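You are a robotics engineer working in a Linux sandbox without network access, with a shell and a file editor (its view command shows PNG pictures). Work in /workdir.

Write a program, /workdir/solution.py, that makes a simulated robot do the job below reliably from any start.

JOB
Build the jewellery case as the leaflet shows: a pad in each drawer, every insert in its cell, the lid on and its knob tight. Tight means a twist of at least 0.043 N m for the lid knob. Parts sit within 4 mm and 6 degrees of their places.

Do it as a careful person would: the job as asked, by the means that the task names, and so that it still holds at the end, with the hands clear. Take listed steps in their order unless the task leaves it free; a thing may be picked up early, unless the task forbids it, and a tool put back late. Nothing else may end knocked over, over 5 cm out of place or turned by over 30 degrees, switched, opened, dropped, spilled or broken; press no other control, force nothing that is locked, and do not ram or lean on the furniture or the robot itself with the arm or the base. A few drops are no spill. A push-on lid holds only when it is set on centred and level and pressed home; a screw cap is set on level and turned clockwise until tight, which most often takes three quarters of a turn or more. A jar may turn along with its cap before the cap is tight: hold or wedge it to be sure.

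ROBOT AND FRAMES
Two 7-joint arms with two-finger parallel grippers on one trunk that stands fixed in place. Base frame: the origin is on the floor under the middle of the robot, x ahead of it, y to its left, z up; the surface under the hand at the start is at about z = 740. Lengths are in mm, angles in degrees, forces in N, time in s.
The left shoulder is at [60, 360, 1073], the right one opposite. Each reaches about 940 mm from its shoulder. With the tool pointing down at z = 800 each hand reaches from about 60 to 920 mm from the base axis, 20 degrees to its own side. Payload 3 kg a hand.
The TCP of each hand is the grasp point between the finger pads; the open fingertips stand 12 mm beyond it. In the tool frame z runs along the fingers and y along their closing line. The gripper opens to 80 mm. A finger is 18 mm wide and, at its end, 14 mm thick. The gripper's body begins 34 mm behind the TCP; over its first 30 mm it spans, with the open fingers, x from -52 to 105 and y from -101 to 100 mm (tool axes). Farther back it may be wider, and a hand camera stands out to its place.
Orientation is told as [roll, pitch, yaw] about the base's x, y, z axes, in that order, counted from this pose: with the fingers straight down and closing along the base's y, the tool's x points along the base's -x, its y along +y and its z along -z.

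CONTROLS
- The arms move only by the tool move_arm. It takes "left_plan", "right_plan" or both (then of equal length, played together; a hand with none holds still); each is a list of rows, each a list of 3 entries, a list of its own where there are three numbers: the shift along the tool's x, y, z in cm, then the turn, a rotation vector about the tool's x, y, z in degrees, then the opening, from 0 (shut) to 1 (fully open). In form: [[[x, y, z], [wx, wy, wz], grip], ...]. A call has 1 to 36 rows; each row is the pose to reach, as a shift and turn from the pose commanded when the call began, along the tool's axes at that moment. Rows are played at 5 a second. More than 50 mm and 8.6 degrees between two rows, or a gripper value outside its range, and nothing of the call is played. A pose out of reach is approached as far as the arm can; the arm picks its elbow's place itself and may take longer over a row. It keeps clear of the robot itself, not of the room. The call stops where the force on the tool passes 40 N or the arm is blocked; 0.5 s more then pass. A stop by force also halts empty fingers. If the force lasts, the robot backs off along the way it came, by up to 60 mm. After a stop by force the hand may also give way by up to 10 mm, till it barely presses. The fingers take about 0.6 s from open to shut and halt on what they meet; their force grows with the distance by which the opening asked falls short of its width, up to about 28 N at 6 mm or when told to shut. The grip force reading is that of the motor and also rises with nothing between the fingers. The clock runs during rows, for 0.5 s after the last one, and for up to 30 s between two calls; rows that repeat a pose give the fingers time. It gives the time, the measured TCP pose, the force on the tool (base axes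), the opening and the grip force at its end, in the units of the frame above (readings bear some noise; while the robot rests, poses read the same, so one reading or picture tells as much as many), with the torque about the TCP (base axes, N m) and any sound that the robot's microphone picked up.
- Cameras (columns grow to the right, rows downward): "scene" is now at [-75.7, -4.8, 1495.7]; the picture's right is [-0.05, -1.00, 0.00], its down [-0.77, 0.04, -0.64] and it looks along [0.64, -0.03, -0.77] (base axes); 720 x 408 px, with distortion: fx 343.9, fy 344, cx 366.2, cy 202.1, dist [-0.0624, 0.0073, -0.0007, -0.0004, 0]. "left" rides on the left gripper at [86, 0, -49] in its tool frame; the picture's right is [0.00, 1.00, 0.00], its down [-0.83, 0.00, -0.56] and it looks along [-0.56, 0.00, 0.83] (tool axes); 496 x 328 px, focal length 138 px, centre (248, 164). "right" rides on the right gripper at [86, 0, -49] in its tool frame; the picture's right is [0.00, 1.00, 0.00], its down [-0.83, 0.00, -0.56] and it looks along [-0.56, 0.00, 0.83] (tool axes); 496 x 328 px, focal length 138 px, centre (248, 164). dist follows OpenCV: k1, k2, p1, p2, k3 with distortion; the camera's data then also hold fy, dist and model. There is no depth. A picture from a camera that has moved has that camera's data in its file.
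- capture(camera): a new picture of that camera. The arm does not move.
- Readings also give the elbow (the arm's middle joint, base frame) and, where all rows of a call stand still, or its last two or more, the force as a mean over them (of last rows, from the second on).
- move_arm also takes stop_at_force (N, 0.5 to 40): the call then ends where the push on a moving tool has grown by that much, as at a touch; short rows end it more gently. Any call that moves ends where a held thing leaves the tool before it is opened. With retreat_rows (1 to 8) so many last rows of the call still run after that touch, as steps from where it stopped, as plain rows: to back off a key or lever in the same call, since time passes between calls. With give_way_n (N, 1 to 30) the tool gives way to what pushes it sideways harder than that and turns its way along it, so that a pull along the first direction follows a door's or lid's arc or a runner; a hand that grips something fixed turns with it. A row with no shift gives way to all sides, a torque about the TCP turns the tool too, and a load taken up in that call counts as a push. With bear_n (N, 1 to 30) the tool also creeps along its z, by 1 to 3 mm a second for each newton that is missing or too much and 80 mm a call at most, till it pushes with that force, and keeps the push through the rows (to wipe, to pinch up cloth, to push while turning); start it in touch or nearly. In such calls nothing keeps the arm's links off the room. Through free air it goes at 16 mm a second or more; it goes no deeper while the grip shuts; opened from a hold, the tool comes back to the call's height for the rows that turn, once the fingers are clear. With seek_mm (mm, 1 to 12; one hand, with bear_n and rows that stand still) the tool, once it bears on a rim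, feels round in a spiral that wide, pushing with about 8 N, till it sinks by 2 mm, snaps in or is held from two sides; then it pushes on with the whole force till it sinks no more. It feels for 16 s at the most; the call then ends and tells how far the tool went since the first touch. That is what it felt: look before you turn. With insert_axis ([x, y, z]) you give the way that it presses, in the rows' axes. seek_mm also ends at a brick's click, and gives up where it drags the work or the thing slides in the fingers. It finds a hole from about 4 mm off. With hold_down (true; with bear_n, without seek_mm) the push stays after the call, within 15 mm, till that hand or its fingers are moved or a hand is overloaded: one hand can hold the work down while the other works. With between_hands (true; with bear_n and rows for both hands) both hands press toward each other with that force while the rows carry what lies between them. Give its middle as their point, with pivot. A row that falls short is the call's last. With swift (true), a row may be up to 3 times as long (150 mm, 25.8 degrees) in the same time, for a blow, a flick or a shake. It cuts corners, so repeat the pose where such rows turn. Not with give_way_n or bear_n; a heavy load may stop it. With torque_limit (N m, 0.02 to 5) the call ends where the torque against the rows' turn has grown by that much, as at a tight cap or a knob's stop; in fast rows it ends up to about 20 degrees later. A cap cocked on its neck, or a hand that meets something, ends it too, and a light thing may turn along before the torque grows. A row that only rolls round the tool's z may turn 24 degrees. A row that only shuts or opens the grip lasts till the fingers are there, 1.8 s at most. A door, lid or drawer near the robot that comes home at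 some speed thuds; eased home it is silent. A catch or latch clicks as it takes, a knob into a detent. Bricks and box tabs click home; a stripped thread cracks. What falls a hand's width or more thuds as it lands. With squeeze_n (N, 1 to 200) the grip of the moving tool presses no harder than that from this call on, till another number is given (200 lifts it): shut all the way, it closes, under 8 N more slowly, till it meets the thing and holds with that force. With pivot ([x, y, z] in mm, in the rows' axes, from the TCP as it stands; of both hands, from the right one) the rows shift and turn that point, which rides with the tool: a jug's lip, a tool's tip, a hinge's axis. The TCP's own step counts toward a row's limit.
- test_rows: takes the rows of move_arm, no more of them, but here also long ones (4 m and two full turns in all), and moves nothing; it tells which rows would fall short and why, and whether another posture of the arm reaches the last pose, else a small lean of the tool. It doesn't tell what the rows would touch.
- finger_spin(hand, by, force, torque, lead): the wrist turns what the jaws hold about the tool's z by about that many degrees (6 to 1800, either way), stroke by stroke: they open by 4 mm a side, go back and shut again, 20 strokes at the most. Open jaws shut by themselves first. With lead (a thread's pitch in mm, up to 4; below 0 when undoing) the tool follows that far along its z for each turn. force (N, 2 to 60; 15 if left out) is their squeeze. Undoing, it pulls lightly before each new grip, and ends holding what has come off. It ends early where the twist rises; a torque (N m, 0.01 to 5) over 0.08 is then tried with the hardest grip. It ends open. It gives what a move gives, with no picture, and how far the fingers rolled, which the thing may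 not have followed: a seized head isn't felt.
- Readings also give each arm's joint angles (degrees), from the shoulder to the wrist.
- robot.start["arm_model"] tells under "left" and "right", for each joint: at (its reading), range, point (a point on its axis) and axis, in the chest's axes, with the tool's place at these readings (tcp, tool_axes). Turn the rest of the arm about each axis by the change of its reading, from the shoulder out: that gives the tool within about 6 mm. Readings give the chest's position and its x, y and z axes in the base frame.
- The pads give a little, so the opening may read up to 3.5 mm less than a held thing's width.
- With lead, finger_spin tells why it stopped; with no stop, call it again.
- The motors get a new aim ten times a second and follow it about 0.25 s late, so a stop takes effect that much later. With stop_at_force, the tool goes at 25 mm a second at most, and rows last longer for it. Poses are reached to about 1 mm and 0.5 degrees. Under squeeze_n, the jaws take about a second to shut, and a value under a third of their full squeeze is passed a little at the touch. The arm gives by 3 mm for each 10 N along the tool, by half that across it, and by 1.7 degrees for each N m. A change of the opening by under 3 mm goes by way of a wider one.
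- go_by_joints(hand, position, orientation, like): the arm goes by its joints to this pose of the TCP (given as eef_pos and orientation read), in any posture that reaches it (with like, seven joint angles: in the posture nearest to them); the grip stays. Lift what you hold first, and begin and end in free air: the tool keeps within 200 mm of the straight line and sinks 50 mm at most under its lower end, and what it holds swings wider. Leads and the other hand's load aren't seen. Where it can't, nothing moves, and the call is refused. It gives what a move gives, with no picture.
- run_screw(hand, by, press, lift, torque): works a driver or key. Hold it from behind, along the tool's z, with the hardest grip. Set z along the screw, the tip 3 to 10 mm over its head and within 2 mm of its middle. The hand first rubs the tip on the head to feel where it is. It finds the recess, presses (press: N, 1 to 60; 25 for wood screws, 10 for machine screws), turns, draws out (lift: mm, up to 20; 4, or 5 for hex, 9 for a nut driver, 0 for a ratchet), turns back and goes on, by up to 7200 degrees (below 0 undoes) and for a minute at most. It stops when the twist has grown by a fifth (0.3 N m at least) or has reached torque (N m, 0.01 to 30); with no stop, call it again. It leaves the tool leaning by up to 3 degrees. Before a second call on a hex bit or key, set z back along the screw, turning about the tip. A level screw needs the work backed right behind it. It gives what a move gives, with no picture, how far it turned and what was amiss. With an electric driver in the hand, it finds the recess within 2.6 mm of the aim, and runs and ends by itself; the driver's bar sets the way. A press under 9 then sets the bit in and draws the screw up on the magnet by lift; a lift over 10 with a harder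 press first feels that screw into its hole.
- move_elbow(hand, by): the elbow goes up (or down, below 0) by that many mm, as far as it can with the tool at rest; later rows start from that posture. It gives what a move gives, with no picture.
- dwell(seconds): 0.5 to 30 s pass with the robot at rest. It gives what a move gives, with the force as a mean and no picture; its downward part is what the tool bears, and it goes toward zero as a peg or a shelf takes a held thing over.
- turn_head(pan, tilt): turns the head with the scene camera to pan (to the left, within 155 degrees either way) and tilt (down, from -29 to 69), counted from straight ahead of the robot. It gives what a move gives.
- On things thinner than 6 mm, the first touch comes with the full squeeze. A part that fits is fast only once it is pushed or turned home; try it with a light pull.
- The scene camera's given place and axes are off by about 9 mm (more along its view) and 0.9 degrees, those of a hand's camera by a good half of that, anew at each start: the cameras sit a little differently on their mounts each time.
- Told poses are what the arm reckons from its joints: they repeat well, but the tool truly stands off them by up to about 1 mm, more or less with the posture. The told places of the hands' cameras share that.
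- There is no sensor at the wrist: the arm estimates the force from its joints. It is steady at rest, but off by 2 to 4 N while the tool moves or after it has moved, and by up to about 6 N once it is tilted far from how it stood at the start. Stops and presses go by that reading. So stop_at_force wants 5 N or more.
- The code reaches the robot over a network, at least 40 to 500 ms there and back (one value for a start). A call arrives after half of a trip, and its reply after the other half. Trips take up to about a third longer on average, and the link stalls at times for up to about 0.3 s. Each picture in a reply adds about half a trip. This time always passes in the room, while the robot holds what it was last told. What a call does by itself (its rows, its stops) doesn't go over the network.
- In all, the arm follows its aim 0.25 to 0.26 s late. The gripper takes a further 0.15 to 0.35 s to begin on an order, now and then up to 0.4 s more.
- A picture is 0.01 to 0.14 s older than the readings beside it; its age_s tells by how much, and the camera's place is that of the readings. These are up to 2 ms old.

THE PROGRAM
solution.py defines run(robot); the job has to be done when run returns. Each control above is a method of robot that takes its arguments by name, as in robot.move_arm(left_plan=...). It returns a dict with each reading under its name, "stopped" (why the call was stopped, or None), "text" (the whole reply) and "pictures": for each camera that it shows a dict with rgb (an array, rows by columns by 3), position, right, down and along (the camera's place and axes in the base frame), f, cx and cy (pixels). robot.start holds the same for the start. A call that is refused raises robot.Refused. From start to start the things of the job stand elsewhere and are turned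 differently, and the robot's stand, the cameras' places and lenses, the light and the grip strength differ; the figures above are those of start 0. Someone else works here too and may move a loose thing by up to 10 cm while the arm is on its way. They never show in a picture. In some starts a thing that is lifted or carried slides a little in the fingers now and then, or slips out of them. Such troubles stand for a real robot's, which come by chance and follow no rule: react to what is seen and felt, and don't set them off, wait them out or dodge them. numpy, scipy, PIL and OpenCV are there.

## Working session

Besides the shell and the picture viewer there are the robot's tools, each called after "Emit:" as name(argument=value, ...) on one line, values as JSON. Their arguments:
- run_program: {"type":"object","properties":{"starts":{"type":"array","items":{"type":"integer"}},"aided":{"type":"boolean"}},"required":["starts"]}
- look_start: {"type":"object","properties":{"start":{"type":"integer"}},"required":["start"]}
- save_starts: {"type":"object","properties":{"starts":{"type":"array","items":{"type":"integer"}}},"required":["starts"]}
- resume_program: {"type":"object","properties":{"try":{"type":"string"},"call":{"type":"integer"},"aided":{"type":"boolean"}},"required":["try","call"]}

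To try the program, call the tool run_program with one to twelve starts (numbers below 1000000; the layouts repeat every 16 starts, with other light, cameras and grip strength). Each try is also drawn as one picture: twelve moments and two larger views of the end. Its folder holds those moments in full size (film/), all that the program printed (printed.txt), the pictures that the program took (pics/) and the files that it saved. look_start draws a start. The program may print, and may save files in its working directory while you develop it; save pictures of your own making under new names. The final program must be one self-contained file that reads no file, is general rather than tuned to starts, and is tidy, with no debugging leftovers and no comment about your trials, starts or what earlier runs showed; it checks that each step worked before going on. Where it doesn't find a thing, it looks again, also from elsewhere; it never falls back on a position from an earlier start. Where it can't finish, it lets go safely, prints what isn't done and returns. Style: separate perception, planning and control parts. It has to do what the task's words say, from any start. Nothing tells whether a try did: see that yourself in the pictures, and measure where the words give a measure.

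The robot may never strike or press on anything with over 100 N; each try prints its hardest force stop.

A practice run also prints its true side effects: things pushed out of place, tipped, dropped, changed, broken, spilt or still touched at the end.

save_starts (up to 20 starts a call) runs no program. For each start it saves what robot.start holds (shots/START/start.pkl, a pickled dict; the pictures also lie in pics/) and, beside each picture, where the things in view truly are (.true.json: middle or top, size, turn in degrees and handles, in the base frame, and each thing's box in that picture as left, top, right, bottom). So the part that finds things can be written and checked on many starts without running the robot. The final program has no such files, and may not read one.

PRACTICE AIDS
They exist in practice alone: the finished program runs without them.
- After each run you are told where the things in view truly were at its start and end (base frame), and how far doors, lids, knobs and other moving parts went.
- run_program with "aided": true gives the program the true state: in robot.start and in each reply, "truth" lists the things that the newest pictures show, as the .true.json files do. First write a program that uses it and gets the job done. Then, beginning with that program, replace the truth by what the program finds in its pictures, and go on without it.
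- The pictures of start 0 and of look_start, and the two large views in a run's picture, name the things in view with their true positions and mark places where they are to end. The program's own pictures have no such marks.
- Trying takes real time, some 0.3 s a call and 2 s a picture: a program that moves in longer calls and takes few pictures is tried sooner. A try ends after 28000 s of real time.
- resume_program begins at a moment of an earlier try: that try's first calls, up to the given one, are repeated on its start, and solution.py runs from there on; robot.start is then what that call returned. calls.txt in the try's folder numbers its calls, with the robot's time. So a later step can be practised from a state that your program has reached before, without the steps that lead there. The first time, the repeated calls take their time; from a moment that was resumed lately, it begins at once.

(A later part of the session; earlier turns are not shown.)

```bash
cd /workdir && wc -l src/*.py && cat mk.sh && cat src/70_job.py
```

```text
   146 src/10_geometry.py
   135 src/20_models.py
   270 src/30_vision.py
   259 src/35_find.py
   291 src/36_fallen.py
   123 src/38_bench.py
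    68 src/40_reach.py
   627 src/42_plan.py
   165 src/50_arm.py
   262 src/60_build.py
   365 src/70_job.py
  2711 total
#!/bin/bash
cd /workdir; cat src/*.py dev/debug.py $@ > solution.py; python -c "
import py_compile;py_compile.compile('solution.py',doraise=True)"; date


TIGHT = 0.07      # N m; the job asks for 0.043


class Builder(Handler):
    """Does the steps of the leaflet."""

    def __init__(self, robot):
        super().__init__(robot)
        self.case, self.places, self.site, self.sited = None, [], None, False
        self.refusal = robot.Refused
        self.pressed = set()      # fallen parts that have been pressed on where they lay

    # ------------------------------------------------------------------------------------ fitting

    def inspect(self, plan, place):
        """Looks at the place from above. False if it, or the part, is no longer where the plan has it."""
        arm, host, before, seat = plan.arm, place.host, place.host.pose, plan.thing.seat
        tool = host.pose @ place.way(plan.grasp, plan.goal)[0] @ plan.grasp.pose
        view = self.look_down(arm, tool, host.position[2] + place.rim, 60, (120, 90, 60, 30) if place.shape is DRAWER else BACKS.get(host.shape))
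        if host.host is not None:
            self.bench.measure(host, view, (10, 10, 0.3, 0, 0, 10))
        elif not self.locate(arm, host, view):
            return False
        return close(before, host.pose, 10, 8) and close(seat, plan.thing.seat, 10, 8)

    def line_up(self, plan, place):
        """Holds the part just over its place, corrected by a look at both from close by. False if the place has moved."""
        arm, thing, host = plan.arm, plan.thing, place.host

        def entry():
            return host.pose @ place.way(plan.grasp, plan.goal)[0] @ inverse(thing.seat)

        self.travel(arm, raised(entry(), 5), rest=3)
        view = arm.look()
        if place.shape in (PAD, LID):
            self.bench.measure_held(thing, view)
        if not self.bench.measure(host, view, (1, 1, 0.03, 0, 0, 0.5), (4, 2.5, 1.5)):
            if not self.inspect(plan, place):
                return False
            self.travel(arm, raised(entry(), 5))
        return arm.arrive(entry(), 10 * UP, apply(thing.seat, thing.shape.vertices))

    def lower_in(self, plan, place):
        """Lowers the part into its place, feeling round if it meets the rim. True if it got in."""
        arm, thing, host = plan.arm, plan.thing, place.host
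        inside = host.pose @ place.way(plan.grasp, plan.goal)[-1]
        allowed = SLIDE.get(place.shape, 2)

        def short():
            return thing.position[2] - inside[2, 3]

        arm.feel(-(short() + (0 if place.shape in DROPPED_IN else 3)) * UP, 7, 2.5)
        if short() > allowed and place.shape is not ROLL:
            arm.seek()
        note("short", short())
        return short() <= allowed

    def press_down(self, arm, place, thing):
        """Presses on a part with the shut fingertips. True if it is as low as it belongs."""
        top = thing.position + place.host.pose[:3, :3] @ (0, 2 * place.off_wall, thing.shape.height - 2 * (thing.shape is PILLOW))
        touch = self.planner.pressing_pose(arm, thing, top)
        arm.go(at_height(arm.aim, place.headroom + TIP))
        if touch is None:
            return True
        arm.go(at_height(touch, place.headroom + TIP), grip=0, rest=4)
        for force in (7, 12):
            arm.feel_to(at_height(arm.pose, touch[2, 3] - 3), force, 3)
            excess = arm.pose[2, 3] - touch[2, 3]
            if excess < 1.6:
                break
        note("excess", thing, excess)
        arm.go(at_height(arm.aim, place.headroom + TIP))
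        if excess > 2.6:
            thing.ride(None)
            self.bench.lost = thing
        return excess <= 2.6

    def nudge(self, plan, place):
        """Pushes the first ring roll against the front wall with the shut fingertips, to leave room for the others."""
        arm, back, slack = plan.arm, place.host.pose[:3, 1], 8.5
        beside, height = make_pose((ROLL.size[1] / 2 + 9 + slack) * back) @ plan.grasp.on(plan.thing), place.rim - TRAY_FLOOR + 6
        arm.go(raised(beside, height), rest=1)
        if arm.feel(-height * UP, 7, 5) < 3:
            arm.feel(-(slack + 0.6) * back, 7, 3)
            arm.go(make_pose(3 * back) @ arm.aim)
        arm.go(raised(arm.aim, height))

    def tighten(self, plan, place):
        """Brings the open fingers down round the knob on its stud and turns it. True if the twist rose and stays up."""
        arm, knob = plan.arm, plan.thing
        arm.feel_to(at_height(arm.pose, plan.grasp.on(knob)[2, 3] - 0.3))
        centre, knob.seat = arm.pose[:3, 3], shift(z=KNOB_HOME)
        for _ in range(8):
            tight = arm.spin(360, TIGHT)
            arm.go(make_pose(centre, arm.aim[:3, :3]), rest=2)
            if tight and arm.spin(90, TIGHT):
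                return True
        self.bench.lost = knob
        return False

    def secure(self, plan, place):
        """Finishes with a part that lies in its place. True if it is as it belongs."""
        tight = place.shape is not KNOB or self.tighten(plan, place)
        down = self.press_down(plan.arm, place, plan.thing)
        if down and place.off_wall > 0:
            self.nudge(plan, place)
        return tight and down

    def fit_insert(self, plan, place):
        """Puts the held part in its place from above. True if that worked."""
        if not (self.line_up(plan, place) and self.lower_in(plan, place)):
            return False
        if place.shape is LID:
            plan.arm.press(15)
        plan.arm.let_go(place.host, plan.goal)
        return self.secure(plan, place)

    def start_drawer(self, plan, place):
        """Slides the drawer into its bay as far as the hand can go."""
        arm, drawer, case = plan.arm, plan.thing, place.host
        way = [case.pose @ pose @ inverse(drawer.seat) for pose in place.way(plan.grasp, plan.goal)]
        arm.go(raised(arm.aim, BAY_FLOOR + 1.4))
        arm.arrive(way[0], -8 * case.pose[:3, 1], apply(drawer.seat, DRAWER.vertices))
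        rows = [between(a, b, k / count) for a, b, count in zip(way, way[1:], (4, 2, 5, 5)) for k in range(1, count + 1)]
        arm.play([arm.aim @ inverse(way[0]) @ row for row in rows], stop_at_force=10)
        self.leave_drawer(arm, place)

    def leave_drawer(self, arm, place):
        note("drawer in", (inverse(place.host.pose) @ arm.load.pose)[:3, 3], arm.force, arm.reply["stopped"])
        place.begun = arm.load
        arm.let_go(place.host, place.drawn(place.stands_out(arm.load.pose)))
        arm.go(raised(arm.aim, 22))

    def drawer_out(self, arm, place):
        """Looks by how much a drawer stands out of the bay; infinite if there is none in it."""
        case = place.host
        front = case.pose @ tool_pose((place.seat[0, 3], -CASE_SIZE[1] / 2, 0), 90)
        view = self.look_down(arm, front, TABLE_Z + CASE_SIZE[2], 60, (30, 0))
        if not self.locate(arm, case, view):
            raise Setback("the case has moved")
        return drawer_overhang(view, lambda out: case.pose @ place.drawn(out))

    def slide_drawer(self, arm, drawer, place):
        """Takes a drawer by its front, levels it and slides it on till the hand comes to the case."""
        goal = DRAWER_FRONT_GRASP.on(drawer)
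        self.travel(arm, raised(goal, 18), DRAWER_FRONT_GRASP.opening, rest=1)
        if arm.feel_to(goal) > 2.5 or not arm.take(drawer, DRAWER_FRONT_GRASP):
            arm.go(raised(arm.aim, 22))
            return
        outs = np.linspace(place.stands_out(drawer.pose), 31, 12)
        rows = [place.host.pose @ shift(0, -out, 1) @ place.seat @ inverse(drawer.seat) for out in outs]
        arm.play(rows[:1] + rows, stop_at_force=10)
        self.leave_drawer(arm, place)

    def push_drawer(self, arm, drawer, distance):
        """Pushes on the drawer's front, over its knob, with the shut fingertips."""
        touch = drawer.pose @ tool_pose((0, -DRAWER_SIZE[1] / 2 - 10.6, 22.5 + TIP), 90, -8)
        inward = drawer.pose[:3, 1]
        ready = make_pose(-10 * inward) @ touch
        self.travel(arm, raised(ready, 15), 0, rest=2)
        arm.feel_to(ready)
        short = arm.feel((10 + distance + 2) * inward, 10, 5)
        drawer.pose = make_pose((distance + 2 - short) * inward) @ drawer.pose
        arm.go(make_pose(-12 * inward) @ arm.aim)

    def shut_drawer(self, place):
        """Brings a drawer home that has been started into its bay."""
        drawer = place.begun
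        arm = min(self.arms, key=lambda arm: arm.reach.cost(DRAWER_FRONT_GRASP.on(drawer)) + 2 * arm.parked)
        for tolerance in (1.6, 1.6, 1.6, 2.1, 2.6, 3.1):
            out = self.drawer_out(arm, place)
            note("out", out)
            if out < tolerance:
                drawer.seat, place.part, place.begun = place.seat, drawer, None
                return
            if out > DRAWER_SIZE[1] - 12:
                drawer.ride(None)
                self.bench.lost, place.begun = drawer, None
                return
            drawer.seat = place.drawn(out)
            if out > 45:
                self.slide_drawer(arm, drawer, place)
            else:
                self.push_drawer(arm, drawer, out)
        raise Stuck("a drawer jams in its bay")

    # ------------------------------------------------------------------------------------- the job

    def open_places(self):
        return [place for place in self.places if place.part is None]

    def needs_lane(self):
        return any(place.shape is DRAWER for place in self.open_places())

    def reserved(self):
        """The room that must stay free round the case."""
        site = self.case.pose if self.site is None else self.site
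        return [Thing(CASE_ROOM, site)] + [Thing(LANE, site)] * self.needs_lane()

    def make_way(self, thing):
        """One step toward having a thing at a free spot, best at one from which it can be taken to its place later."""
        case, planner, reserved = self.case, self.planner, self.reserved()
        place = next(place for place in self.open_places() if place.shape is thing.shape)

        def onward():
            start, case.pose = case.pose, case.pose if self.site is None else self.site
            plan = planner.direct(thing, place)
            case.pose = start
            return cost_of(plan)

        plan = planner.move_aside(thing, reserved, onward) or planner.move_aside(thing, reserved) or planner.shove_free(thing)
        note("aside", thing, plan and (plan.cost, plan.arm.name, plan.goal[:2, 3]))
        if plan is None:
            self.make_room(thing)
        else:
            self.carry_out(plan)

    def make_room(self, thing):
        """Gets a neighbour away from a thing that the hand can't get at."""
        plan = self.planner.room_for(thing, self.reserved(), self.open_places())
        note("room", thing, plan and (plan.thing, plan.cost, plan.arm.name, plan.goal[:2, 3]))
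        if plan is None:
            raise Stuck(f"the {thing.shape.name} can't be taken hold of")
        self.carry_out(plan)

    def set_up_case(self):
        """One step toward having the case at a site where it can be filled."""
        case, planner = self.case, self.planner
        if self.site is None:
            self.site = planner.site(case, self.open_places(), self.needs_lane())
        if self.site is None:
            raise Stuck("there is no room for the case")
        for thing in planner.in_the_way(case, self.site):
            return self.make_way(thing)
        site, self.site = self.site, None
        self.sited = close(site, case.pose, 5, 4)
        if not self.sited:
            plan = planner.put_down(planner.picks(case, MOVING_GRASPS[CASE]), site, Space(self.bench, [case]))
            self.sited = plan is not None and self.carry_out(plan)

    def fill(self, place):
        """One step toward having a part in the place."""
        if place.host is self.case and not self.planner.stands_well(self.case, place):
            self.sited = False
            return
        spare = [thing for thing in self.bench.all(place.shape) if thing.host is None or thing.host.shape is RACK]
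        spare = [thing for thing in spare if place.is_ready_for(thing)] or spare
        in_lane = self.planner.in_lane(self.case, self.case.pose) if place.shape is DRAWER else []
        spare = [thing for thing in spare if thing in in_lane] or spare
        plan = cheapest(self.planner.direct(thing, place) for thing in spare)
        note("fill", place.name, plan and (plan.cost, plan.arm.name, plan.thing.position))
        blockers = [thing for thing in in_lane if plan is None or thing is not plan.thing]
        if blockers or plan is None:
            self.make_way(min(blockers or spare, key=place.is_ready_for))
        elif not place.is_ready_for(plan.thing):
            self.carry_out(plan)
        elif self.inspect(plan, place) and self.pick(plan):
            if place.shape is DRAWER:
                self.start_drawer(plan, place)
            elif self.fit_insert(plan, place):
                place.part = plan.thing

    def recover(self):
        """Finds the lost thing. Unless it stands on the table or lies where it belongs, takes one step toward that."""
        bench, thing = self.bench, self.bench.lost
        self.find_lost()
        places = [place for place in self.open_places() if place.shape is thing.shape]
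        seats = [(place, place.seat_of(thing)) for place in places if place.seat_of(thing) is not None]
        racked = [(rack, seat) for rack in bench.all(RACK) for shape, seat in RACK_SEATS
                  if shape is thing.shape and tilt_of(thing.pose) < 12 and mismatch(shape, rack.pose @ seat, thing.pose) < 8]
        bench.lost = None
        if seats and thing not in self.pressed:
            place, thing.seat = seats[0]
            thing.host = place.host
            self.settle(place, thing)
        elif racked:
            thing.ride(racked[0][0])
        elif not stands_on_table(thing):
            bench.lost = thing
            self.pressed.discard(thing)
            self.right(thing, places)

    def right(self, thing, places):
        """One step toward having a fallen thing upright on the table or, if it is a flat divider, in its place."""
        passing = self.planner.hand_over(thing, places[0]) if lies_flat(thing) else None
        way = None if passing else self.planner.turn_over(thing, self.reserved())
        if way is not None:
            self.turn_over(*way)
        elif passing is None:
            self.make_room(thing)
        elif self.hand_over(*passing):
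            self.bench.lost = None
            if self.fit_insert(passing[1], places[0]):
                places[0].part = thing

    def settle(self, place, thing):
        """Goes on with a part that has fallen into its place."""
        if thing.shape is DRAWER:
            place.begun = thing
            return
        plan = self.planner.service(place)
        if plan is None:
            raise Stuck(f"{place.name} is out of reach")
        self.pressed.add(thing)
        thing.seat = plan.goal
        self.travel(plan.arm, at_height(plan.grasp.on(thing), place.headroom + TIP), plan.grasp.opening * (thing.shape is KNOB), rest=2)
        if self.secure(plan._replace(thing=thing), place):
            place.part = thing

    def step(self, place):
        for arm in self.arms:
            if arm.load is not None:
                return self.set_down(arm, self.reserved())
        if self.bench.lost is not None:
            return self.recover()
        if place.begun is not None:
            return self.shut_drawer(place)
        return self.fill(place) if self.sited else self.set_up_case()

    def build(self):
        if self.case is None:
            self.survey()
            self.case = self.bench.all(CASE)[0]
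            self.places = leaflet_places(self.case, self.bench.all(DRAWER), self.bench.all(LID)[0])
            checkpoint(self)
        while self.open_places():
            place = self.open_places()[0]
            for _ in range(30):
                try:
                    self.step(place)
                except (Setback, self.refusal) as why:
                    note("SETBACK", why)
                checkpoint(self)
                if place.part is not None:
                    break
            else:
                raise Stuck(f"{place.name} doesn't go in")

    def withdraw(self):
        """Lays down whatever is still held, and takes the hands clear."""
        for arm in self.arms:
            with contextlib.suppress(Setback, Stuck, self.refusal):
                if arm.load is not None:
                    self.set_down(arm, [])
            with contextlib.suppress(Setback, self.refusal):
                if arm.load is not None:
                    arm.feel_to(at_height(arm.pose, TABLE_Z))
                    arm.let_go(None, arm.load.pose)
        for arm in self.arms:
            with contextlib.suppress(Setback, Stuck, self.refusal):
                self.park(arm)


def run(robot):
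    builder = Builder(robot)
    try:
        builder.build()
        print("The jewellery case is built.")
    except (Setback, Stuck, robot.Refused) as why:
        undone = [place.name for place in builder.open_places()] or ["everything"]
        print(f"Stopped, because {why}. Not done: {', '.join(undone)}.")
    finally:
        builder.withdraw()
```

```bash
cd /workdir && cat src/42_plan.py
```

```text
def lattice(xs, ys, z, pitch=7.0):
    x, y = (np.linspace(low, high, int(np.ceil((high - low) / pitch)) + 1) for low, high in (xs, ys))
    return np.array(list(itertools.product(x, y, [z])))


BODY_POINTS = np.concatenate([
    lattice((-23, 23), (-101, 101), -34), lattice((-33, 33), (-103, 103), -65, 12),
    lattice((-54, -23), (-20, 20), -42), lattice((23, 70), (-8, 8), -62), lattice((70, 110), (-24, 24), -44),
    lattice((-50, 50), (-100, 100), -110, 25), lattice((-60, 60), (-60, 60), -200, 40)])
FINGER_POINTS = np.concatenate([lattice((-9, 9), (0, 14), TIP, 4), lattice((-10, 10), (14, 19), -8), lattice((-11, 11), (19, 27), -24)])
PAD_POINTS = np.array(list(itertools.product((-7, -3, 3, 7), [0], TIP - np.array([1, 4, 8, 13]))))


def hand_points(opening):
    """Points on the underside of the gripper, in the tool frame."""
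    finger = FINGER_POINTS + (0, opening / 2, 0)
    return np.concatenate([BODY_POINTS, finger, finger * (1, -1, 1)])


def base_points(shape):
    low, high = shape.vertices.min(axis=0), shape.vertices.max(axis=0)
    return lattice((low[0], high[0]), (low[1], high[1]), 0, 12)


def outline_points(shape):
    return np.concatenate([base_points(shape), base_points(shape) + shape.height * UP])


def apart(a, b):
    """The gap between two things, seen from above."""
    return cdist(*(apply(thing.pose, outline_points(thing.shape))[:, :2] for thing in (a, b))).min()


class Space:
    """How high the table is covered, leaving out some things and those that ride on them.

    Round a given spot it is told finely, with the hollows of the things; else things count as solid blocks."""

    def __init__(self, bench, without=(), spot=None):
        self.grid = WHOLE_TABLE if spot is None else Grid(spot[:2] - 300, spot[:2] + 300, 1.25)
        things = bench.without(without).things
        bodies = [apply(thing.pose, body.vertices) for thing in things for body in ([thing.shape] if spot is None else thing.shape.solids)]
        heights = relief(bodies, self.grid, bench.ground)
        self.tight, self.wide = (cv2.dilate(heights, np.ones((size, size), np.uint8)) for size in (3, 9))

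    def clearance(self, points):
        """The least height of the points over what lies under or beside them."""
        return (points[:, 2] - self.wide[self.grid.cells(points)]).min()

    def cost(self, points, least=1.4):
        cells = self.grid.cells(points)
        if (points[:, 2] - self.tight[cells]).min() < least:
            return np.inf
        return float((points[:, 2] - self.wide[cells]).min() < least)


class Grasp:
    """A way to hold a part: the fingertips at a spot of its frame, closing across the given width.

    With a skew the open fingers come down turned by that angle, and the part turns to them as they shut.
    For a part that isn't upright, the spot and the angles are told in another frame on it."""

    def __init__(self, spot, yaw, width, pitch=0.0, skew=0.0, cost=0.0, frame=np.eye(4)):
        x, y, self.tips = self.spot = np.array(spot, float)
        lean, twist = np.radians([abs(pitch), abs(skew)])
        self.pose = frame @ tool_pose((x, y, self.tips + 9 * np.sin(lean) + 5 * np.cos(lean)), yaw, pitch) @ shift(z=5 - TIP)
        self.width, self.skew = width, turn(z=skew)
        self.opening = min((width + 18 * np.sin(twist)) / np.cos(twist) + 11, FULL_OPENING)
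        self.cost = cost + abs(pitch) / 20 + abs(skew) / 12
        self.points = hand_points(self.opening)

    def on(self, thing):
        """The tool's pose when the fingers shut on the thing."""
        return thing.pose @ self.skew @ self.pose


def block_grasps(shape, tips, **options):
    return [Grasp((0, 0, tips), yaw, shape.size[1 - yaw // 90 % 2], **options) for yaw in (0, 90, 180, 270)]


def fitting_grasps(shape):
    """The grasps with which a part can be put in its place."""
    if shape is PAD:
        return [Grasp((0, y, 6), yaw, shape.size[0], cost=abs(y) / 20) for y in (0, -15, 15) for yaw in (90, 270)]
    if shape is DRAWER:
        return [Grasp((0, -2, 16), 90, DRAWER_SIZE[0], pitch=-8)]
    if shape is LONG_DIVIDER:
        return [Grasp((0, 0, 12.5), yaw, 2.4) for yaw in (0, 180)]
    if shape is SHORT_DIVIDER:
        return [Grasp((x, 0, 12.5), yaw, 2.4) for x in (-20, 20) for yaw in (0, 180)]
    if shape is ROLL:
        return [Grasp((0, 0, 6), yaw, shape.size[0]) for yaw in (90, 270)]
    if shape in (STUD_PAD, PILLOW):
        return block_grasps(shape, 6 + (shape is PILLOW))
    if shape is LID:
        return [Grasp((0, 0, 13.6), yaw, 5, cost=0.5 * bool(yaw % 180)) for yaw in range(0, 360, 30)]
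    if shape is KNOB:
        return [Grasp((0, 0, 6), yaw, 23.2) for yaw in range(0, 360, 30)]
    return []


def moving_grasps(shape):
    """The grasps with which a part can be moved on the table."""
    grasps = []
    for pitch in (0, 15, -15, 30, -30):
        if shape is CASE:
            grasps += [Grasp((x, side * (CASE_SIZE[1] / 2 - 3), 45), yaw, 6, pitch, cost=abs(x) / 10)
                       for x in (0, -12, 12) for side in (-1, 1) for yaw in (0, 180)]
        elif shape in (PAD, DRAWER):
            grasps += [Grasp((0, y, shape.height / 4), yaw, shape.size[0], pitch, cost=abs(y) / 25)
                       for y in (0, -20, 20, -38, 38) for yaw in (90, 270)]
            if shape is DRAWER:
                grasps += [Grasp((0, DRAWER_SIZE[1] / 2 - 0.9, 19), yaw, 1.8, pitch, cost=2) for yaw in (0, 180)]
        elif shape is ROLL:
            grasps += block_grasps(shape, 3, pitch=pitch)
            grasps += [Grasp((0, 0, 3), yaw, shape.size[1], pitch, skew) for yaw in (0, 180) for skew in (-45, -30, -15, 15, 30, 45)]
        elif shape in (STUD_PAD, PILLOW):
            grasps += [grasp for skew in (0, -20, 20) for grasp in block_grasps(shape, shape.height / 4, pitch=pitch, skew=skew)]
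        elif shape is KNOB:
            grasps += [Grasp((0, 0, 6), yaw, 23.2, pitch) for yaw in range(0, 360, 20)]
        elif shape is LID and abs(pitch) < 20:
            grasps += [Grasp((0, 0, 13.6), yaw, 5, pitch, cost=abs(pitch) / 10) for yaw in range(0, 360, 30)]
    return grasps


def shoves(shape):
    """The fingertips just off the middle of a part's sides, from where they can push it over the table.

    They are shut for a small part, and spread along the wall for the case."""
    if shape is CASE:
        return [Grasp(apply(turn(z=side), (CASE_SIZE[side // 90 % 2] / 2 + 16, 0, tips)), side + yaw, 69)
                for side in (0, 90, 180, 270) for yaw in (0, 180) for tips in (44, 54)]
    grasps = []
    for side, yaw, pitch in itertools.product((0, 90, 180, 270), (0, 90, 180, 270), (0, 15, -15, 30, -30)):
        fingers = 16 if yaw % 180 else 9 + shape.height * np.tan(np.radians(abs(pitch)))
        x, y, _ = apply(turn(z=side), (shape.size[side // 90 % 2] / 2 + fingers + 5, 0, 0))
        grasps.append(Grasp((x, y, min(4, shape.height / 4)), side + yaw, 0, pitch))
    return grasps if shape in (PAD, ROLL, STUD_PAD, PILLOW) else []


def level_frame(thing, across):
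    """The frame at a thing's middle, told in the thing's own, whose y is that direction and whose x is level."""
    ahead = np.cross(across, UP) / np.linalg.norm(np.cross(across, UP))
    return inverse(thing.pose) @ make_pose(thing.centre, np.c_[ahead, across, np.cross(ahead, across)])


def loose_grasps(thing):
    """The grasps for a thing that may lie any way up: across each of its narrow axes that is about level."""
    shape, grasps = thing.shape, []
    if shape in (CASE, LID):
        return MOVING_GRASPS[shape]
    outline, planes = outline_points(shape), Solid(shape.vertices, shape.colour).planes
    for axis, sign in itertools.product(range(3), (-1, 1)):
        width = shape.size[axis]
        if width > 62 or abs(thing.pose[2, axis]) > 0.55:
            continue
        frame, pads = level_frame(thing, sign * thing.pose[:3, axis]), PAD_POINTS + (0, max(width / 2 - 1.5, 0), 0)
        length, _, height = np.ptp(apply(inverse(frame), shape.vertices), axis=0)
        heights = np.arange(least_clearance(shape) + 0.6, height, max(1.5, height / 12)) - height / 2
        for x, tips, pitch in itertools.product(np.array((0, -0.2, 0.2, -0.35, 0.35)) * length, heights, PITCHES):
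            grasp = Grasp((x, 0, tips), 0, width, pitch, frame=frame)
            hold = (apply(grasp.pose, pads) @ planes[:, :3].T + planes[:, 3] < 0).all(axis=1).mean()
            ahead, _, deep = apply(inverse(grasp.pose), outline).T
            if hold >= 0.25 and not ((deep < -30) & (ahead > -58)).any():
                grasp.cost = abs(pitch) / 100 + abs(x) / 40 + 1.5 * (1 - hold)
                grasps.append(grasp)
    return grasps


def turns_to_go(shape, pose):
    """How many quarter turns it takes to get a shape upright from a level pose."""
    if shape in DIVIDERS:
        return 0 if pose[2, 2] > 0.7 else 1 if abs(pose[2, 1]) > 0.7 else np.inf
    return 0 if shape in (PAD, PILLOW) and pose[2, 2] < -0.7 else round(tilt_of(pose) / 90)


def landing(shape, grasp):
    """The best way to let a shape go over the table: its cost, the pose then, and the pose in which it comes to rest.

    Where the hand can't lean far enough, the shape is set on an edge from which it tips the rest of the way."""
    best = (np.inf, None, None)
    for angles in ((0, 0), (90, 0), (-90, 0), (0, 90), (0, -90), (180, 0)):
        rest = resting(shape, turn(*angles) @ shift(*-shape.middle))
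        centre = make_pose(apply(rest, shape.middle))
        cost = 4 * turns_to_go(shape, rest) + (centre[2, 3] - TABLE_Z) / 25
        axis = np.cross((rest @ grasp.pose)[:3, 2], -UP)
        lean, axis = 180 - tilt_of(rest @ grasp.pose), axis / (np.linalg.norm(axis) + 1e-9)
        for left in np.arange(0, min(lean, 56) + 1, 4) if cost < best[0] else ():
            pose = resting(shape, centre @ turn(*axis * left) @ inverse(centre) @ rest)
            foot = np.abs((turn(*axis * (left * (2 if shape is KNOB else 1.25) + 2)) @ rest)[2, :3]) / shape.size
            if foot.argmax() != np.abs(rest[2, :3]).argmax():
                break
            if lean - left < 62 and apply(pose @ grasp.pose, grasp.points)[:, 2].min() > TABLE_Z + least_clearance(shape):
                best = min(best, (cost + left / 25 + (lean - left) / 100, pose, rest), key=lambda option: option[0])
                break
    return best


def least_clearance(shape):
    """How near the fingertips may come to the table. A flat divider is pinched with them all but on it."""
    return -0.5 if shape in DIVIDERS else 1.4


SHAPES = (CASE, DRAWER, PAD, LONG_DIVIDER, SHORT_DIVIDER, ROLL, STUD_PAD, PILLOW, LID, KNOB)
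FITTING_GRASPS = {shape: fitting_grasps(shape) for shape in SHAPES}
MOVING_GRASPS = {shape: moving_grasps(shape) for shape in SHAPES}
SHOVES = {shape: shoves(shape) for shape in SHAPES}
DRAWER_FRONT_GRASP = Grasp((0, -41, 17), 90, DRAWER_SIZE[0], pitch=-8)
PITCHES = (-38, -25, -12, 0, 15, 30, 42, 50, 60)
DROPPED_IN = (PAD, ROLL, STUD_PAD, PILLOW)      # these leave no room for the fingers, which stay over the rim
SQUEEZE = {DRAWER: 9, PILLOW: 6}                # in N; other parts bear the whole grip
SLIDE = {LONG_DIVIDER: 8, SHORT_DIVIDER: 8, KNOB: 14}      # how far a part may have slid down unseen in the fingers
PINCH = 7                                       # in N, for a divider that is held from edge to edge


class Place:
    """Where a part belongs: its seat in a host, and the height of the rim over which it goes in.

    A part that would topple if it rubbed on the wall at its seat goes in that far off it along y."""

    def __init__(self, name, shape, host, seat, rim, off_wall=0.0):
        self.name, self.shape, self.host, self.seat, self.rim, self.off_wall = name, shape, host, seat, rim, off_wall
        self.part, self.begun = None, None

    def way(self, grasp, seat):
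        """The part's poses in the host's frame, from just before it enters to where the fingers let go.

        A drawer goes in with one corner first, is brought against that side of its bay and then turned straight."""
        if self.shape is DRAWER:
            side = -1 if seat[0, 3] > 0 else 1
            corner = shift(side * DRAWER_SIZE[0] / 2, DRAWER_SIZE[1] / 2)
            steps = [(-6, -3, 9), (6.5, -3, 9), (6.5, 1.5, 9), (7, 1.5, 0), (32, 0.7, 0)]
            return [seat @ shift(side * aside, depth - DRAWER_SIZE[1], 1.4) @ corner @ turn(z=side * yaw) @ inverse(corner)
                    for depth, aside, yaw in steps]
        depth = self.rim - seat[2, 3]
        release = raised(seat, depth + 1.2 - grasp.tips if self.shape in DROPPED_IN else 0)
        return [shift(y=self.off_wall) @ pose for pose in (raised(seat, depth + 7 + SLIDE.get(self.shape, 0) / 2), release)]

    @property
    def headroom(self):
        """The height at which the fingertips clear the part even if it has stayed on the rim."""
        return self.host.position[2] + self.rim + self.shape.height + 6

    def approaches(self):
        """The poses in the host's frame round a drawer's threshold, at which the hand has to be able to take it."""
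        offsets = [(-5, 16), (5, 16), (0, 45)] * (self.shape is DRAWER)
        return [shift(x, -DRAWER_SIZE[1] - y, -BAY_FLOOR) @ self.seat for x, y in offsets]

    def drawn(self, out):
        """The seat of a drawer that stands out of its bay by so much. Past its middle, its front sinks to the table."""
        sill = shift(0, -CASE_SIZE[1] / 2, BAY_FLOOR)
        slope = np.degrees(np.arcsin(BAY_FLOOR / out)) if out > DRAWER_SIZE[1] / 2 + 2 else 0
        return sill @ turn(x=slope) @ inverse(sill) @ shift(y=-out) @ self.seat

    def stands_out(self, pose):
        """By how much a drawer at that pose stands out of the bay."""
        return (self.seat - inverse(self.host.pose) @ pose)[1, 3]

    def threshold(self):
        """Where a drawer stands on the table in front of its bay."""
        return self.host.pose @ shift(0, -DRAWER_SIZE[1] - 16, -BAY_FLOOR) @ self.seat

    def is_ready_for(self, thing):
        return self.shape is not DRAWER or (np.abs(to_vector(shift(y=-6) @ inverse(self.threshold()) @ thing.pose)) < (8, 26, 2, 3, 3, 12)).all()

    def seat_of(self, thing):
        """The seat in or just over which a fallen part lies, or None."""
        pose = inverse(self.host.pose) @ thing.pose
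        if self.shape is DRAWER:
            out = self.stands_out(thing.pose)
            return self.drawn(out) if -8 < out < DRAWER_SIZE[1] - 14 and close(pose, self.drawn(out), 8, 8) else None
        seat = min(self.seats(), key=lambda seat: gap(seat, pose)[1])
        offset = np.abs(apply(pose, self.shape.middle) - apply(seat, self.shape.middle))
        if self.shape is ROLL:
            fits = (offset < (5, 9, 17)).all() and abs(pose[0, 0]) > 0.9
        elif self.shape is KNOB:
            fits = (offset < (3, 3, 6)).all() and abs(pose[2, 2]) > 0.93
        else:
            fits = self.shape in DROPPED_IN and (offset < (5, 5, 16)).all() and mismatch(self.shape, seat, pose) < 22
< truncated lines 282-405 >
...y to lay the thing of a plan on one of the free spots, as upright as its grasp allows, and its pose at rest."""
        space, (_, pose, rest) = Space(self.bench, [held.thing]), landing(held.thing.shape, held.grasp)
        near = (spot for spot in spots if 280 < np.linalg.norm(spot[1:3] - held.arm.reach.shoulder[:2]) < 660)
        for _, x, y, yaw in itertools.islice(near, 2500) if pose is not None else ():
            plan = self.put_down([held._replace(cost=0)], standing(x, y, 0, yaw) @ pose, space)
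            if plan and plan.cost < 0.4:
                return plan, standing(x, y, 0, yaw) @ rest
        return None

    def turn_over(self, thing, reserved):
        """The same for a fallen thing that has yet to be picked up, or None."""
        space, options = Space(self.bench, [thing], thing.centre), []
        for pick in self.picks(thing, loose_grasps(thing), space):
            tool = pick.grasp.on(thing)
            if all(self.pose_cost(pick.arm, make_pose(back * way_up(tool)) @ tool, pick.grasp, space) < np.inf for back in (12, 25, 40)):
                options.append(pick._replace(cost=pick.cost + landing(thing.shape, pick.grasp)[0]))
        spots = self.free_spots(thing, reserved, 90)
        note("options", len(options), [round(plan.cost, 1) for plan in sorted(options, key=lambda plan: plan.cost)[:3]])
        ways = (self.set_down(pick, spots) for pick in sorted(options, key=lambda plan: plan.cost)[:20])
        return next(filter(None, ways), None)

    def hand_over(self, divider, place):
        """For a divider that lies flat: one hand's plan to pinch its end and hold it out aslant, and the other's to take it to its place."""
        fine, space, options = Space(self.bench, [divider], divider.centre), Space(self.bench, [divider, place.host]), []
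        for end in (-1, 1):
            frame = level_frame(divider, np.cross(divider.pose[:3, 0] * end, UP))
            pinch = Grasp((6 - divider.shape.size[0] / 2, 0, -1.2), 0, divider.shape.height, frame=frame)
            grasp = Grasp((-end * max(0.0, 79 - divider.shape.size[0] / 2), 0, 12.5), 90 - 90 * end, 2.4)
            for give, spot, yaw, lean in itertools.product(self.picks(divider, [pinch], fine), MEETINGS, (-90, 90), (-55, -45, -35, 35, 45, 55)):
                taker, meeting = next(arm for arm in self.arms if arm is not give.arm), standing(*spot, yaw) @ turn(x=lean)
                giving, taking = meeting @ pinch.pose, meeting @ grasp.pose
                if giving[2, 2] < 0 < give.arm.reach.side * (giving - taking)[1, 3]:
                    cost = give.cost + give.arm.reach.cost(giving) + taker.reach.cost(taking) + (spot[2] - TABLE_Z) / 200
                    take = self.deliver(place, [Plan(cost, taker, divider, grasp, None)], space)
                    options += [(give._replace(goal=meeting), take)] * (take is not None)
        return min(options, key=lambda pair: pair[1].cost, default=None)

    def shove(self, thing, onward):
        """A way to push a thing over the table to where onward() gives the least cost for going on, or None."""
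        start, space, plans = thing.pose, Space(self.bench, [thing]), []
        ways, outline = self.picks(thing, SHOVES[thing.shape], space), base_points(thing.shape) + (0, 0, 2)
        for heading in np.array([(1, 0), (-1, 0), (0, 1), (0, -1)]):
            picks = [pick for pick in ways if pick.grasp.spot[:2] @ heading < -1][:8]
            for distance in range(20, 170, 10):
                goal = start @ shift(*heading * distance)
                picks, under = [pick for pick in picks if self.put_down([pick], goal, space)], apply(goal, outline)
                if not picks or space.cost(under) == np.inf or self.bench.ground.room_at(under).min() < 3:
                    break
                thing.pose, plan = goal @ shift(*heading * -10), self.put_down(picks, goal, space)
                plans.append(plan._replace(cost=plan.cost + onward() + distance / 100))
        thing.pose = start
        return cheapest(plans)

    def shove_free(self, thing):
        """A way to push a part to where it can be picked up, or None."""
        space = Space(self.bench, [thing])
        return self.shove(thing, lambda: cost_of(cheapest(self.picks(thing, MOVING_GRASPS[thing.shape], space))))

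    def movable(self, thing):
        return bool(self.picks(thing, MOVING_GRASPS[thing.shape]) or self.shove_free(thing))

    def room_for(self, thing, reserved, places):
        """A way to get a neighbour away that keeps the hand from a thing, the tallest first, or None.

        The case is only pushed, and no farther than its places can still be served."""
        surroundings = Thing(CASE_ROOM, standing(*thing.centre[:2], TABLE_Z, yaw_of(thing.pose)))
        for other in sorted(self.bench.loose(), key=lambda other: -other.shape.height):
            before = apart(other, thing)

            def onward():
                after = apart(other, thing)
                serving = sum(self.serving_cost(place) for place in places if place.host is other and place.shape is not DRAWER)
                return max(110 - after, 0) / 15 + serving if after > before + 8 else np.inf

            if other is not thing and overlap(other, thing) < 0.6 and before < (100 if other.shape is CASE else 60):
                plan = self.shove(other, onward) if other.shape is CASE else self.move_aside(other, reserved + [surroundings])
                if plan is not None:
                    return plan
        return None

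    def room_round(self, spots, yaw, with_lane):
        """How much bare table is left round the case, and round its lane, at each of the spots."""
        corners = list(itertools.product((-80, 0, 80), (85, 0, -160) if with_lane else (50, -50)))
        return self.bench.ground.room_at(spots[:, None] + corners @ turn(z=yaw)[:2, :2].T).min(axis=1)

    def stands_well(self, case, place):
        """Whether the place can be filled with the case where it is."""
        room = self.room_round(case.position[None, :2], yaw_of(case.pose), True)[0] if place.shape is DRAWER else 1
        return room > 0 and Planner(self.bench.without(self.in_lane(case, case.pose)), self.arms).serving_cost(place) < np.inf

    def rough_sites(self, case, with_lane):
        """Poses for the case on the bare table, those with the fewest things in the way first."""
        things = [thing for thing in self.bench.things if thing.host is None and thing is not case]
        outlines = [apply(thing.pose, base_points(thing.shape))[:, :2] for thing in things]
        centres = np.array(list(itertools.product(np.arange(360.0, 760, 20), np.arange(-260.0, 261, 20))))
        choices = [(case.position[None, :2], yaw_of(case.pose), 0.0)] + [(centres, yaw, 1.5) for yaw in range(0, 360, 15)]
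        sites = []
        for spots, yaw, cost in choices:
            axes = turn(z=yaw)[:2, :2]
            costs = cost + np.where(self.room_round(spots, yaw, with_lane) > 12, 0, np.inf)
            for arm in self.arms:
                costs = costs + (np.linalg.norm(spots - arm.reach.shoulder[:2], axis=1) - 620).clip(0) / 50
            for thing, outline in zip(things, outlines):
                local = (outline - spots[:, None]) @ axes
                beside = (np.abs(local) - CASE_SIZE[:2] / 2).max(axis=2).min(axis=1)
                blocks = (beside < 14) | with_lane & in_lane(local).any(axis=1)
                costs = costs + np.where(blocks, {RACK: np.inf, LID: 2.5}.get(thing.shape, 1.2), 0.3 * (beside < 45))
            sites += [(cost, x, y, yaw) for cost, (x, y) in zip(costs, spots) if cost < np.inf]
        return sorted(sites)

    def in_lane(self, case, site):
        """The loose things that lie where the drawers go in, with the case at that site."""
        return [thing for thing in self.bench.loose()
                if thing is not case and in_lane(apply(inverse(site) @ thing.pose, base_points(thing.shape))).any()]

    def in_the_way(self, case, site):
        """The loose things that lie on a site, or could not be picked up with the case on it."""
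        start, blockers = case.pose, []
        case.pose, margin = site, 0 if close(start, site, 5, 4) else 14
        for thing in self.bench.loose():
            local = apply(inverse(site) @ thing.pose, base_points(thing.shape))[:, :2]
            if thing is not case and ((np.abs(local) - CASE_SIZE[:2] / 2).max(axis=1).min() < margin
                                      or not self.picks(thing, FITTING_GRASPS[thing.shape]) and not self.movable(thing)):
                blockers.append(thing)
        case.pose = start
        return blockers

    def site_cost(self, case, site, places, with_lane):
        """How much work it is to do the places with the case at that site."""
        blockers = set(self.in_the_way(case, site) + self.in_lane(case, site) * with_lane)
        cleared = Planner(self.bench.without(blockers), self.arms)
        cost = sum({LID: 2.5}.get(thing.shape, 1.2) + 20 * (not self.movable(thing)) for thing in blockers)
        if not close(case.pose, site, 5, 4):
            move = cleared.put_down(cleared.picks(case, MOVING_GRASPS[CASE]), site, Space(cleared.bench, [case]))
            cost += 1.5 + cost_of(move)
        start, spare = case.pose, [thing for thing in cleared.bench.things if thing.host is None or thing.host.shape is RACK]
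        case.pose = site
        for place in places if cost < np.inf else ():
            thing = next((thing for thing in spare if thing.shape is place.shape), None)
            plan = thing and cleared.direct(thing, place)
            spare = [other for other in spare if other is not thing]
            cost += min(plan.cost, 3) / 3 if plan else 1.2
            if place.host is case and (not plan or place.shape is DRAWER):
                cost += cleared.serving_cost(place)
            if cost == np.inf:
                break
        case.pose = start
        return cost

    def site(self, case, places, with_lane):
        """The best pose for the case in which to do the remaining places, or None."""
        tried, best = [], (np.inf, None)
        for rough, x, y, yaw in self.rough_sites(case, with_lane):
            if len(tried) >= (14 if best[0] < 20 else 60):
                break
            if all(np.hypot(x - u, y - v) > 45 or abs(wrap(yaw - w)) > 25 for u, v, w in tried):
                tried.append((x, y, yaw))
                site = standing(x, y, TABLE_Z, yaw)
                best = min(best, (self.site_cost(case, site, places, with_lane), site), key=lambda pair: pair[0])
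        note("site", len(tried), best[0], None if best[1] is None else (best[1][:2, 3], yaw_of(best[1])))
        return best[1]

    def flight(self, arm, goal):
        """The corners of a way to the goal on which the empty hand clears everything."""
        points, space = hand_points(max(arm.opening, arm.grip)), Space(self.bench)
        level = 14 + max(pose[2, 3] - space.clearance(apply(pose, points)) for pose in [arm.aim] + arm.reach.leg(arm.aim, goal, 15))
        return [raised(pose, level - pose[2, 3]) for pose in (arm.aim, goal) if pose[2, 3] < level - 0.5] + [goal]

    def carriage(self, arm, goal):
        """Rows that carry a load to the goal without haste, no higher than need be and clear of the table's edge."""
        load, space = arm.load, Space(self.bench, [arm.load])
        under = apply(load.seat, base_points(load.shape))
        points = np.concatenate([hand_points(arm.opening), apply(load.seat, load.shape.vertices), under])
        line = [arm.aim] + arm.reach.leg(arm.aim, goal, 16)
        sideways, count = np.cross((goal - arm.aim)[:3, 3], UP), len(line)

        def bent(bulge):
            return [make_pose(sideways * bulge * np.sin(np.pi * k / (count - 1))) @ pose for k, pose in enumerate(line)]

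        def cost(bulge):
            below = np.concatenate([apply(pose, under) for pose in bent(bulge)])
            covered, edge = space.tight[WHOLE_TABLE.cells(below)] > TABLE_Z, self.bench.ground.room_at(below) < 20
            reach = max(arm.reach.cost(pose) for pose in bent(bulge))
            return covered.mean() + 3 * edge.mean() + 0.3 * abs(bulge) + 0.05 * min(reach, 100)

        poses = bent(min((0, 0.12, -0.12, 0.25, -0.25, 0.4, -0.4), key=cost))
        needs = np.array([pose[2, 3] - space.clearance(apply(pose, points)) + 12 for pose in poses])
        needs[[0, -1]] = np.maximum(needs[[0, -1]], (arm.aim[2, 3], goal[2, 3]))
        levels = (needs - 14 * (np.abs(np.subtract.outer(range(count), range(count))) - 1).clip(0)).max(axis=1)
        poses = [raised(pose, level - pose[2, 3]) for pose, level in zip(poses, levels)]
        return arm.reach.leg(arm.aim, poses[0], 14) + poses + arm.reach.leg(poses[-1], goal, 14)

    def vantages(self, arm, spot, height, top):
        """Poses from which the camera, that high over a spot, sees it from above and from three sides; the hand stays over the top."""
        space, points, poses = Space(self.bench, [arm.tool]), hand_points(FULL_OPENING), []
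        middle = arm.reach.wrist_middle + arm.reach.bearing(make_pose(spot))
        sense = np.copysign(1, arm.reach.wrist_turn(arm.aim))
        for turned, slant in ((115, 0.55), (0, 0.15), (0, 0.55), (-115, 0.55)):
            for extra, share in itertools.product((0, -25, 25, -50, 50), (1, 0.6)):
                pose = tool_pose((*spot[:2], max(spot[2] + height - 49, top + 35)), middle + sense * turned + extra)
                pose = pose @ shift(x=share * slant * height - 86)
                lift = max(0.0, 25 - space.clearance(apply(pose, points)))
                if lift < 70 and arm.reach.cost(raised(pose, lift)) < np.inf:
                    poses.append(raised(pose, lift))
                    break
        return poses

    def lookout(self, arm, tool, top, backs):
        """A pose over the given one, and drawn back from it, from which the camera looks nearly straight down at that spot."""
        level = tool_pose((*tool[:2, 3], max(top + 65, TABLE_Z + 110)), tool_yaw(tool))
        space, points = Space(self.bench, [arm.tool]), hand_points(FULL_OPENING)
        for axes, back in itertools.product((level[:3, :3], tool[:3, :3]), backs):
            look = make_pose((level @ shift(x=-back))[:3, 3], axes)
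            lift = max(0.0, 12 - space.clearance(apply(look, points)))
            if lift < 25 and arm.reach.cost(raised(look, lift)) < np.inf:
                break
        return raised(look, lift)

    def pressing_pose(self, arm, thing, spot):
        """The pose in which the shut fingertips touch a spot on a fitted part, or None if the hand can't get down there."""
        space, points = Space(self.bench, [thing.host.host or thing.host]), hand_points(0)
        poses = (tool_pose(spot + TIP * UP, tool_yaw(arm.aim) + yaw) for yaw in (0, 90, -90))
        return next((pose for pose in poses if arm.reach.cost(pose) + space.cost(apply(raised(pose, -2), points[:len(BODY_POINTS)])) < np.inf), None)
```

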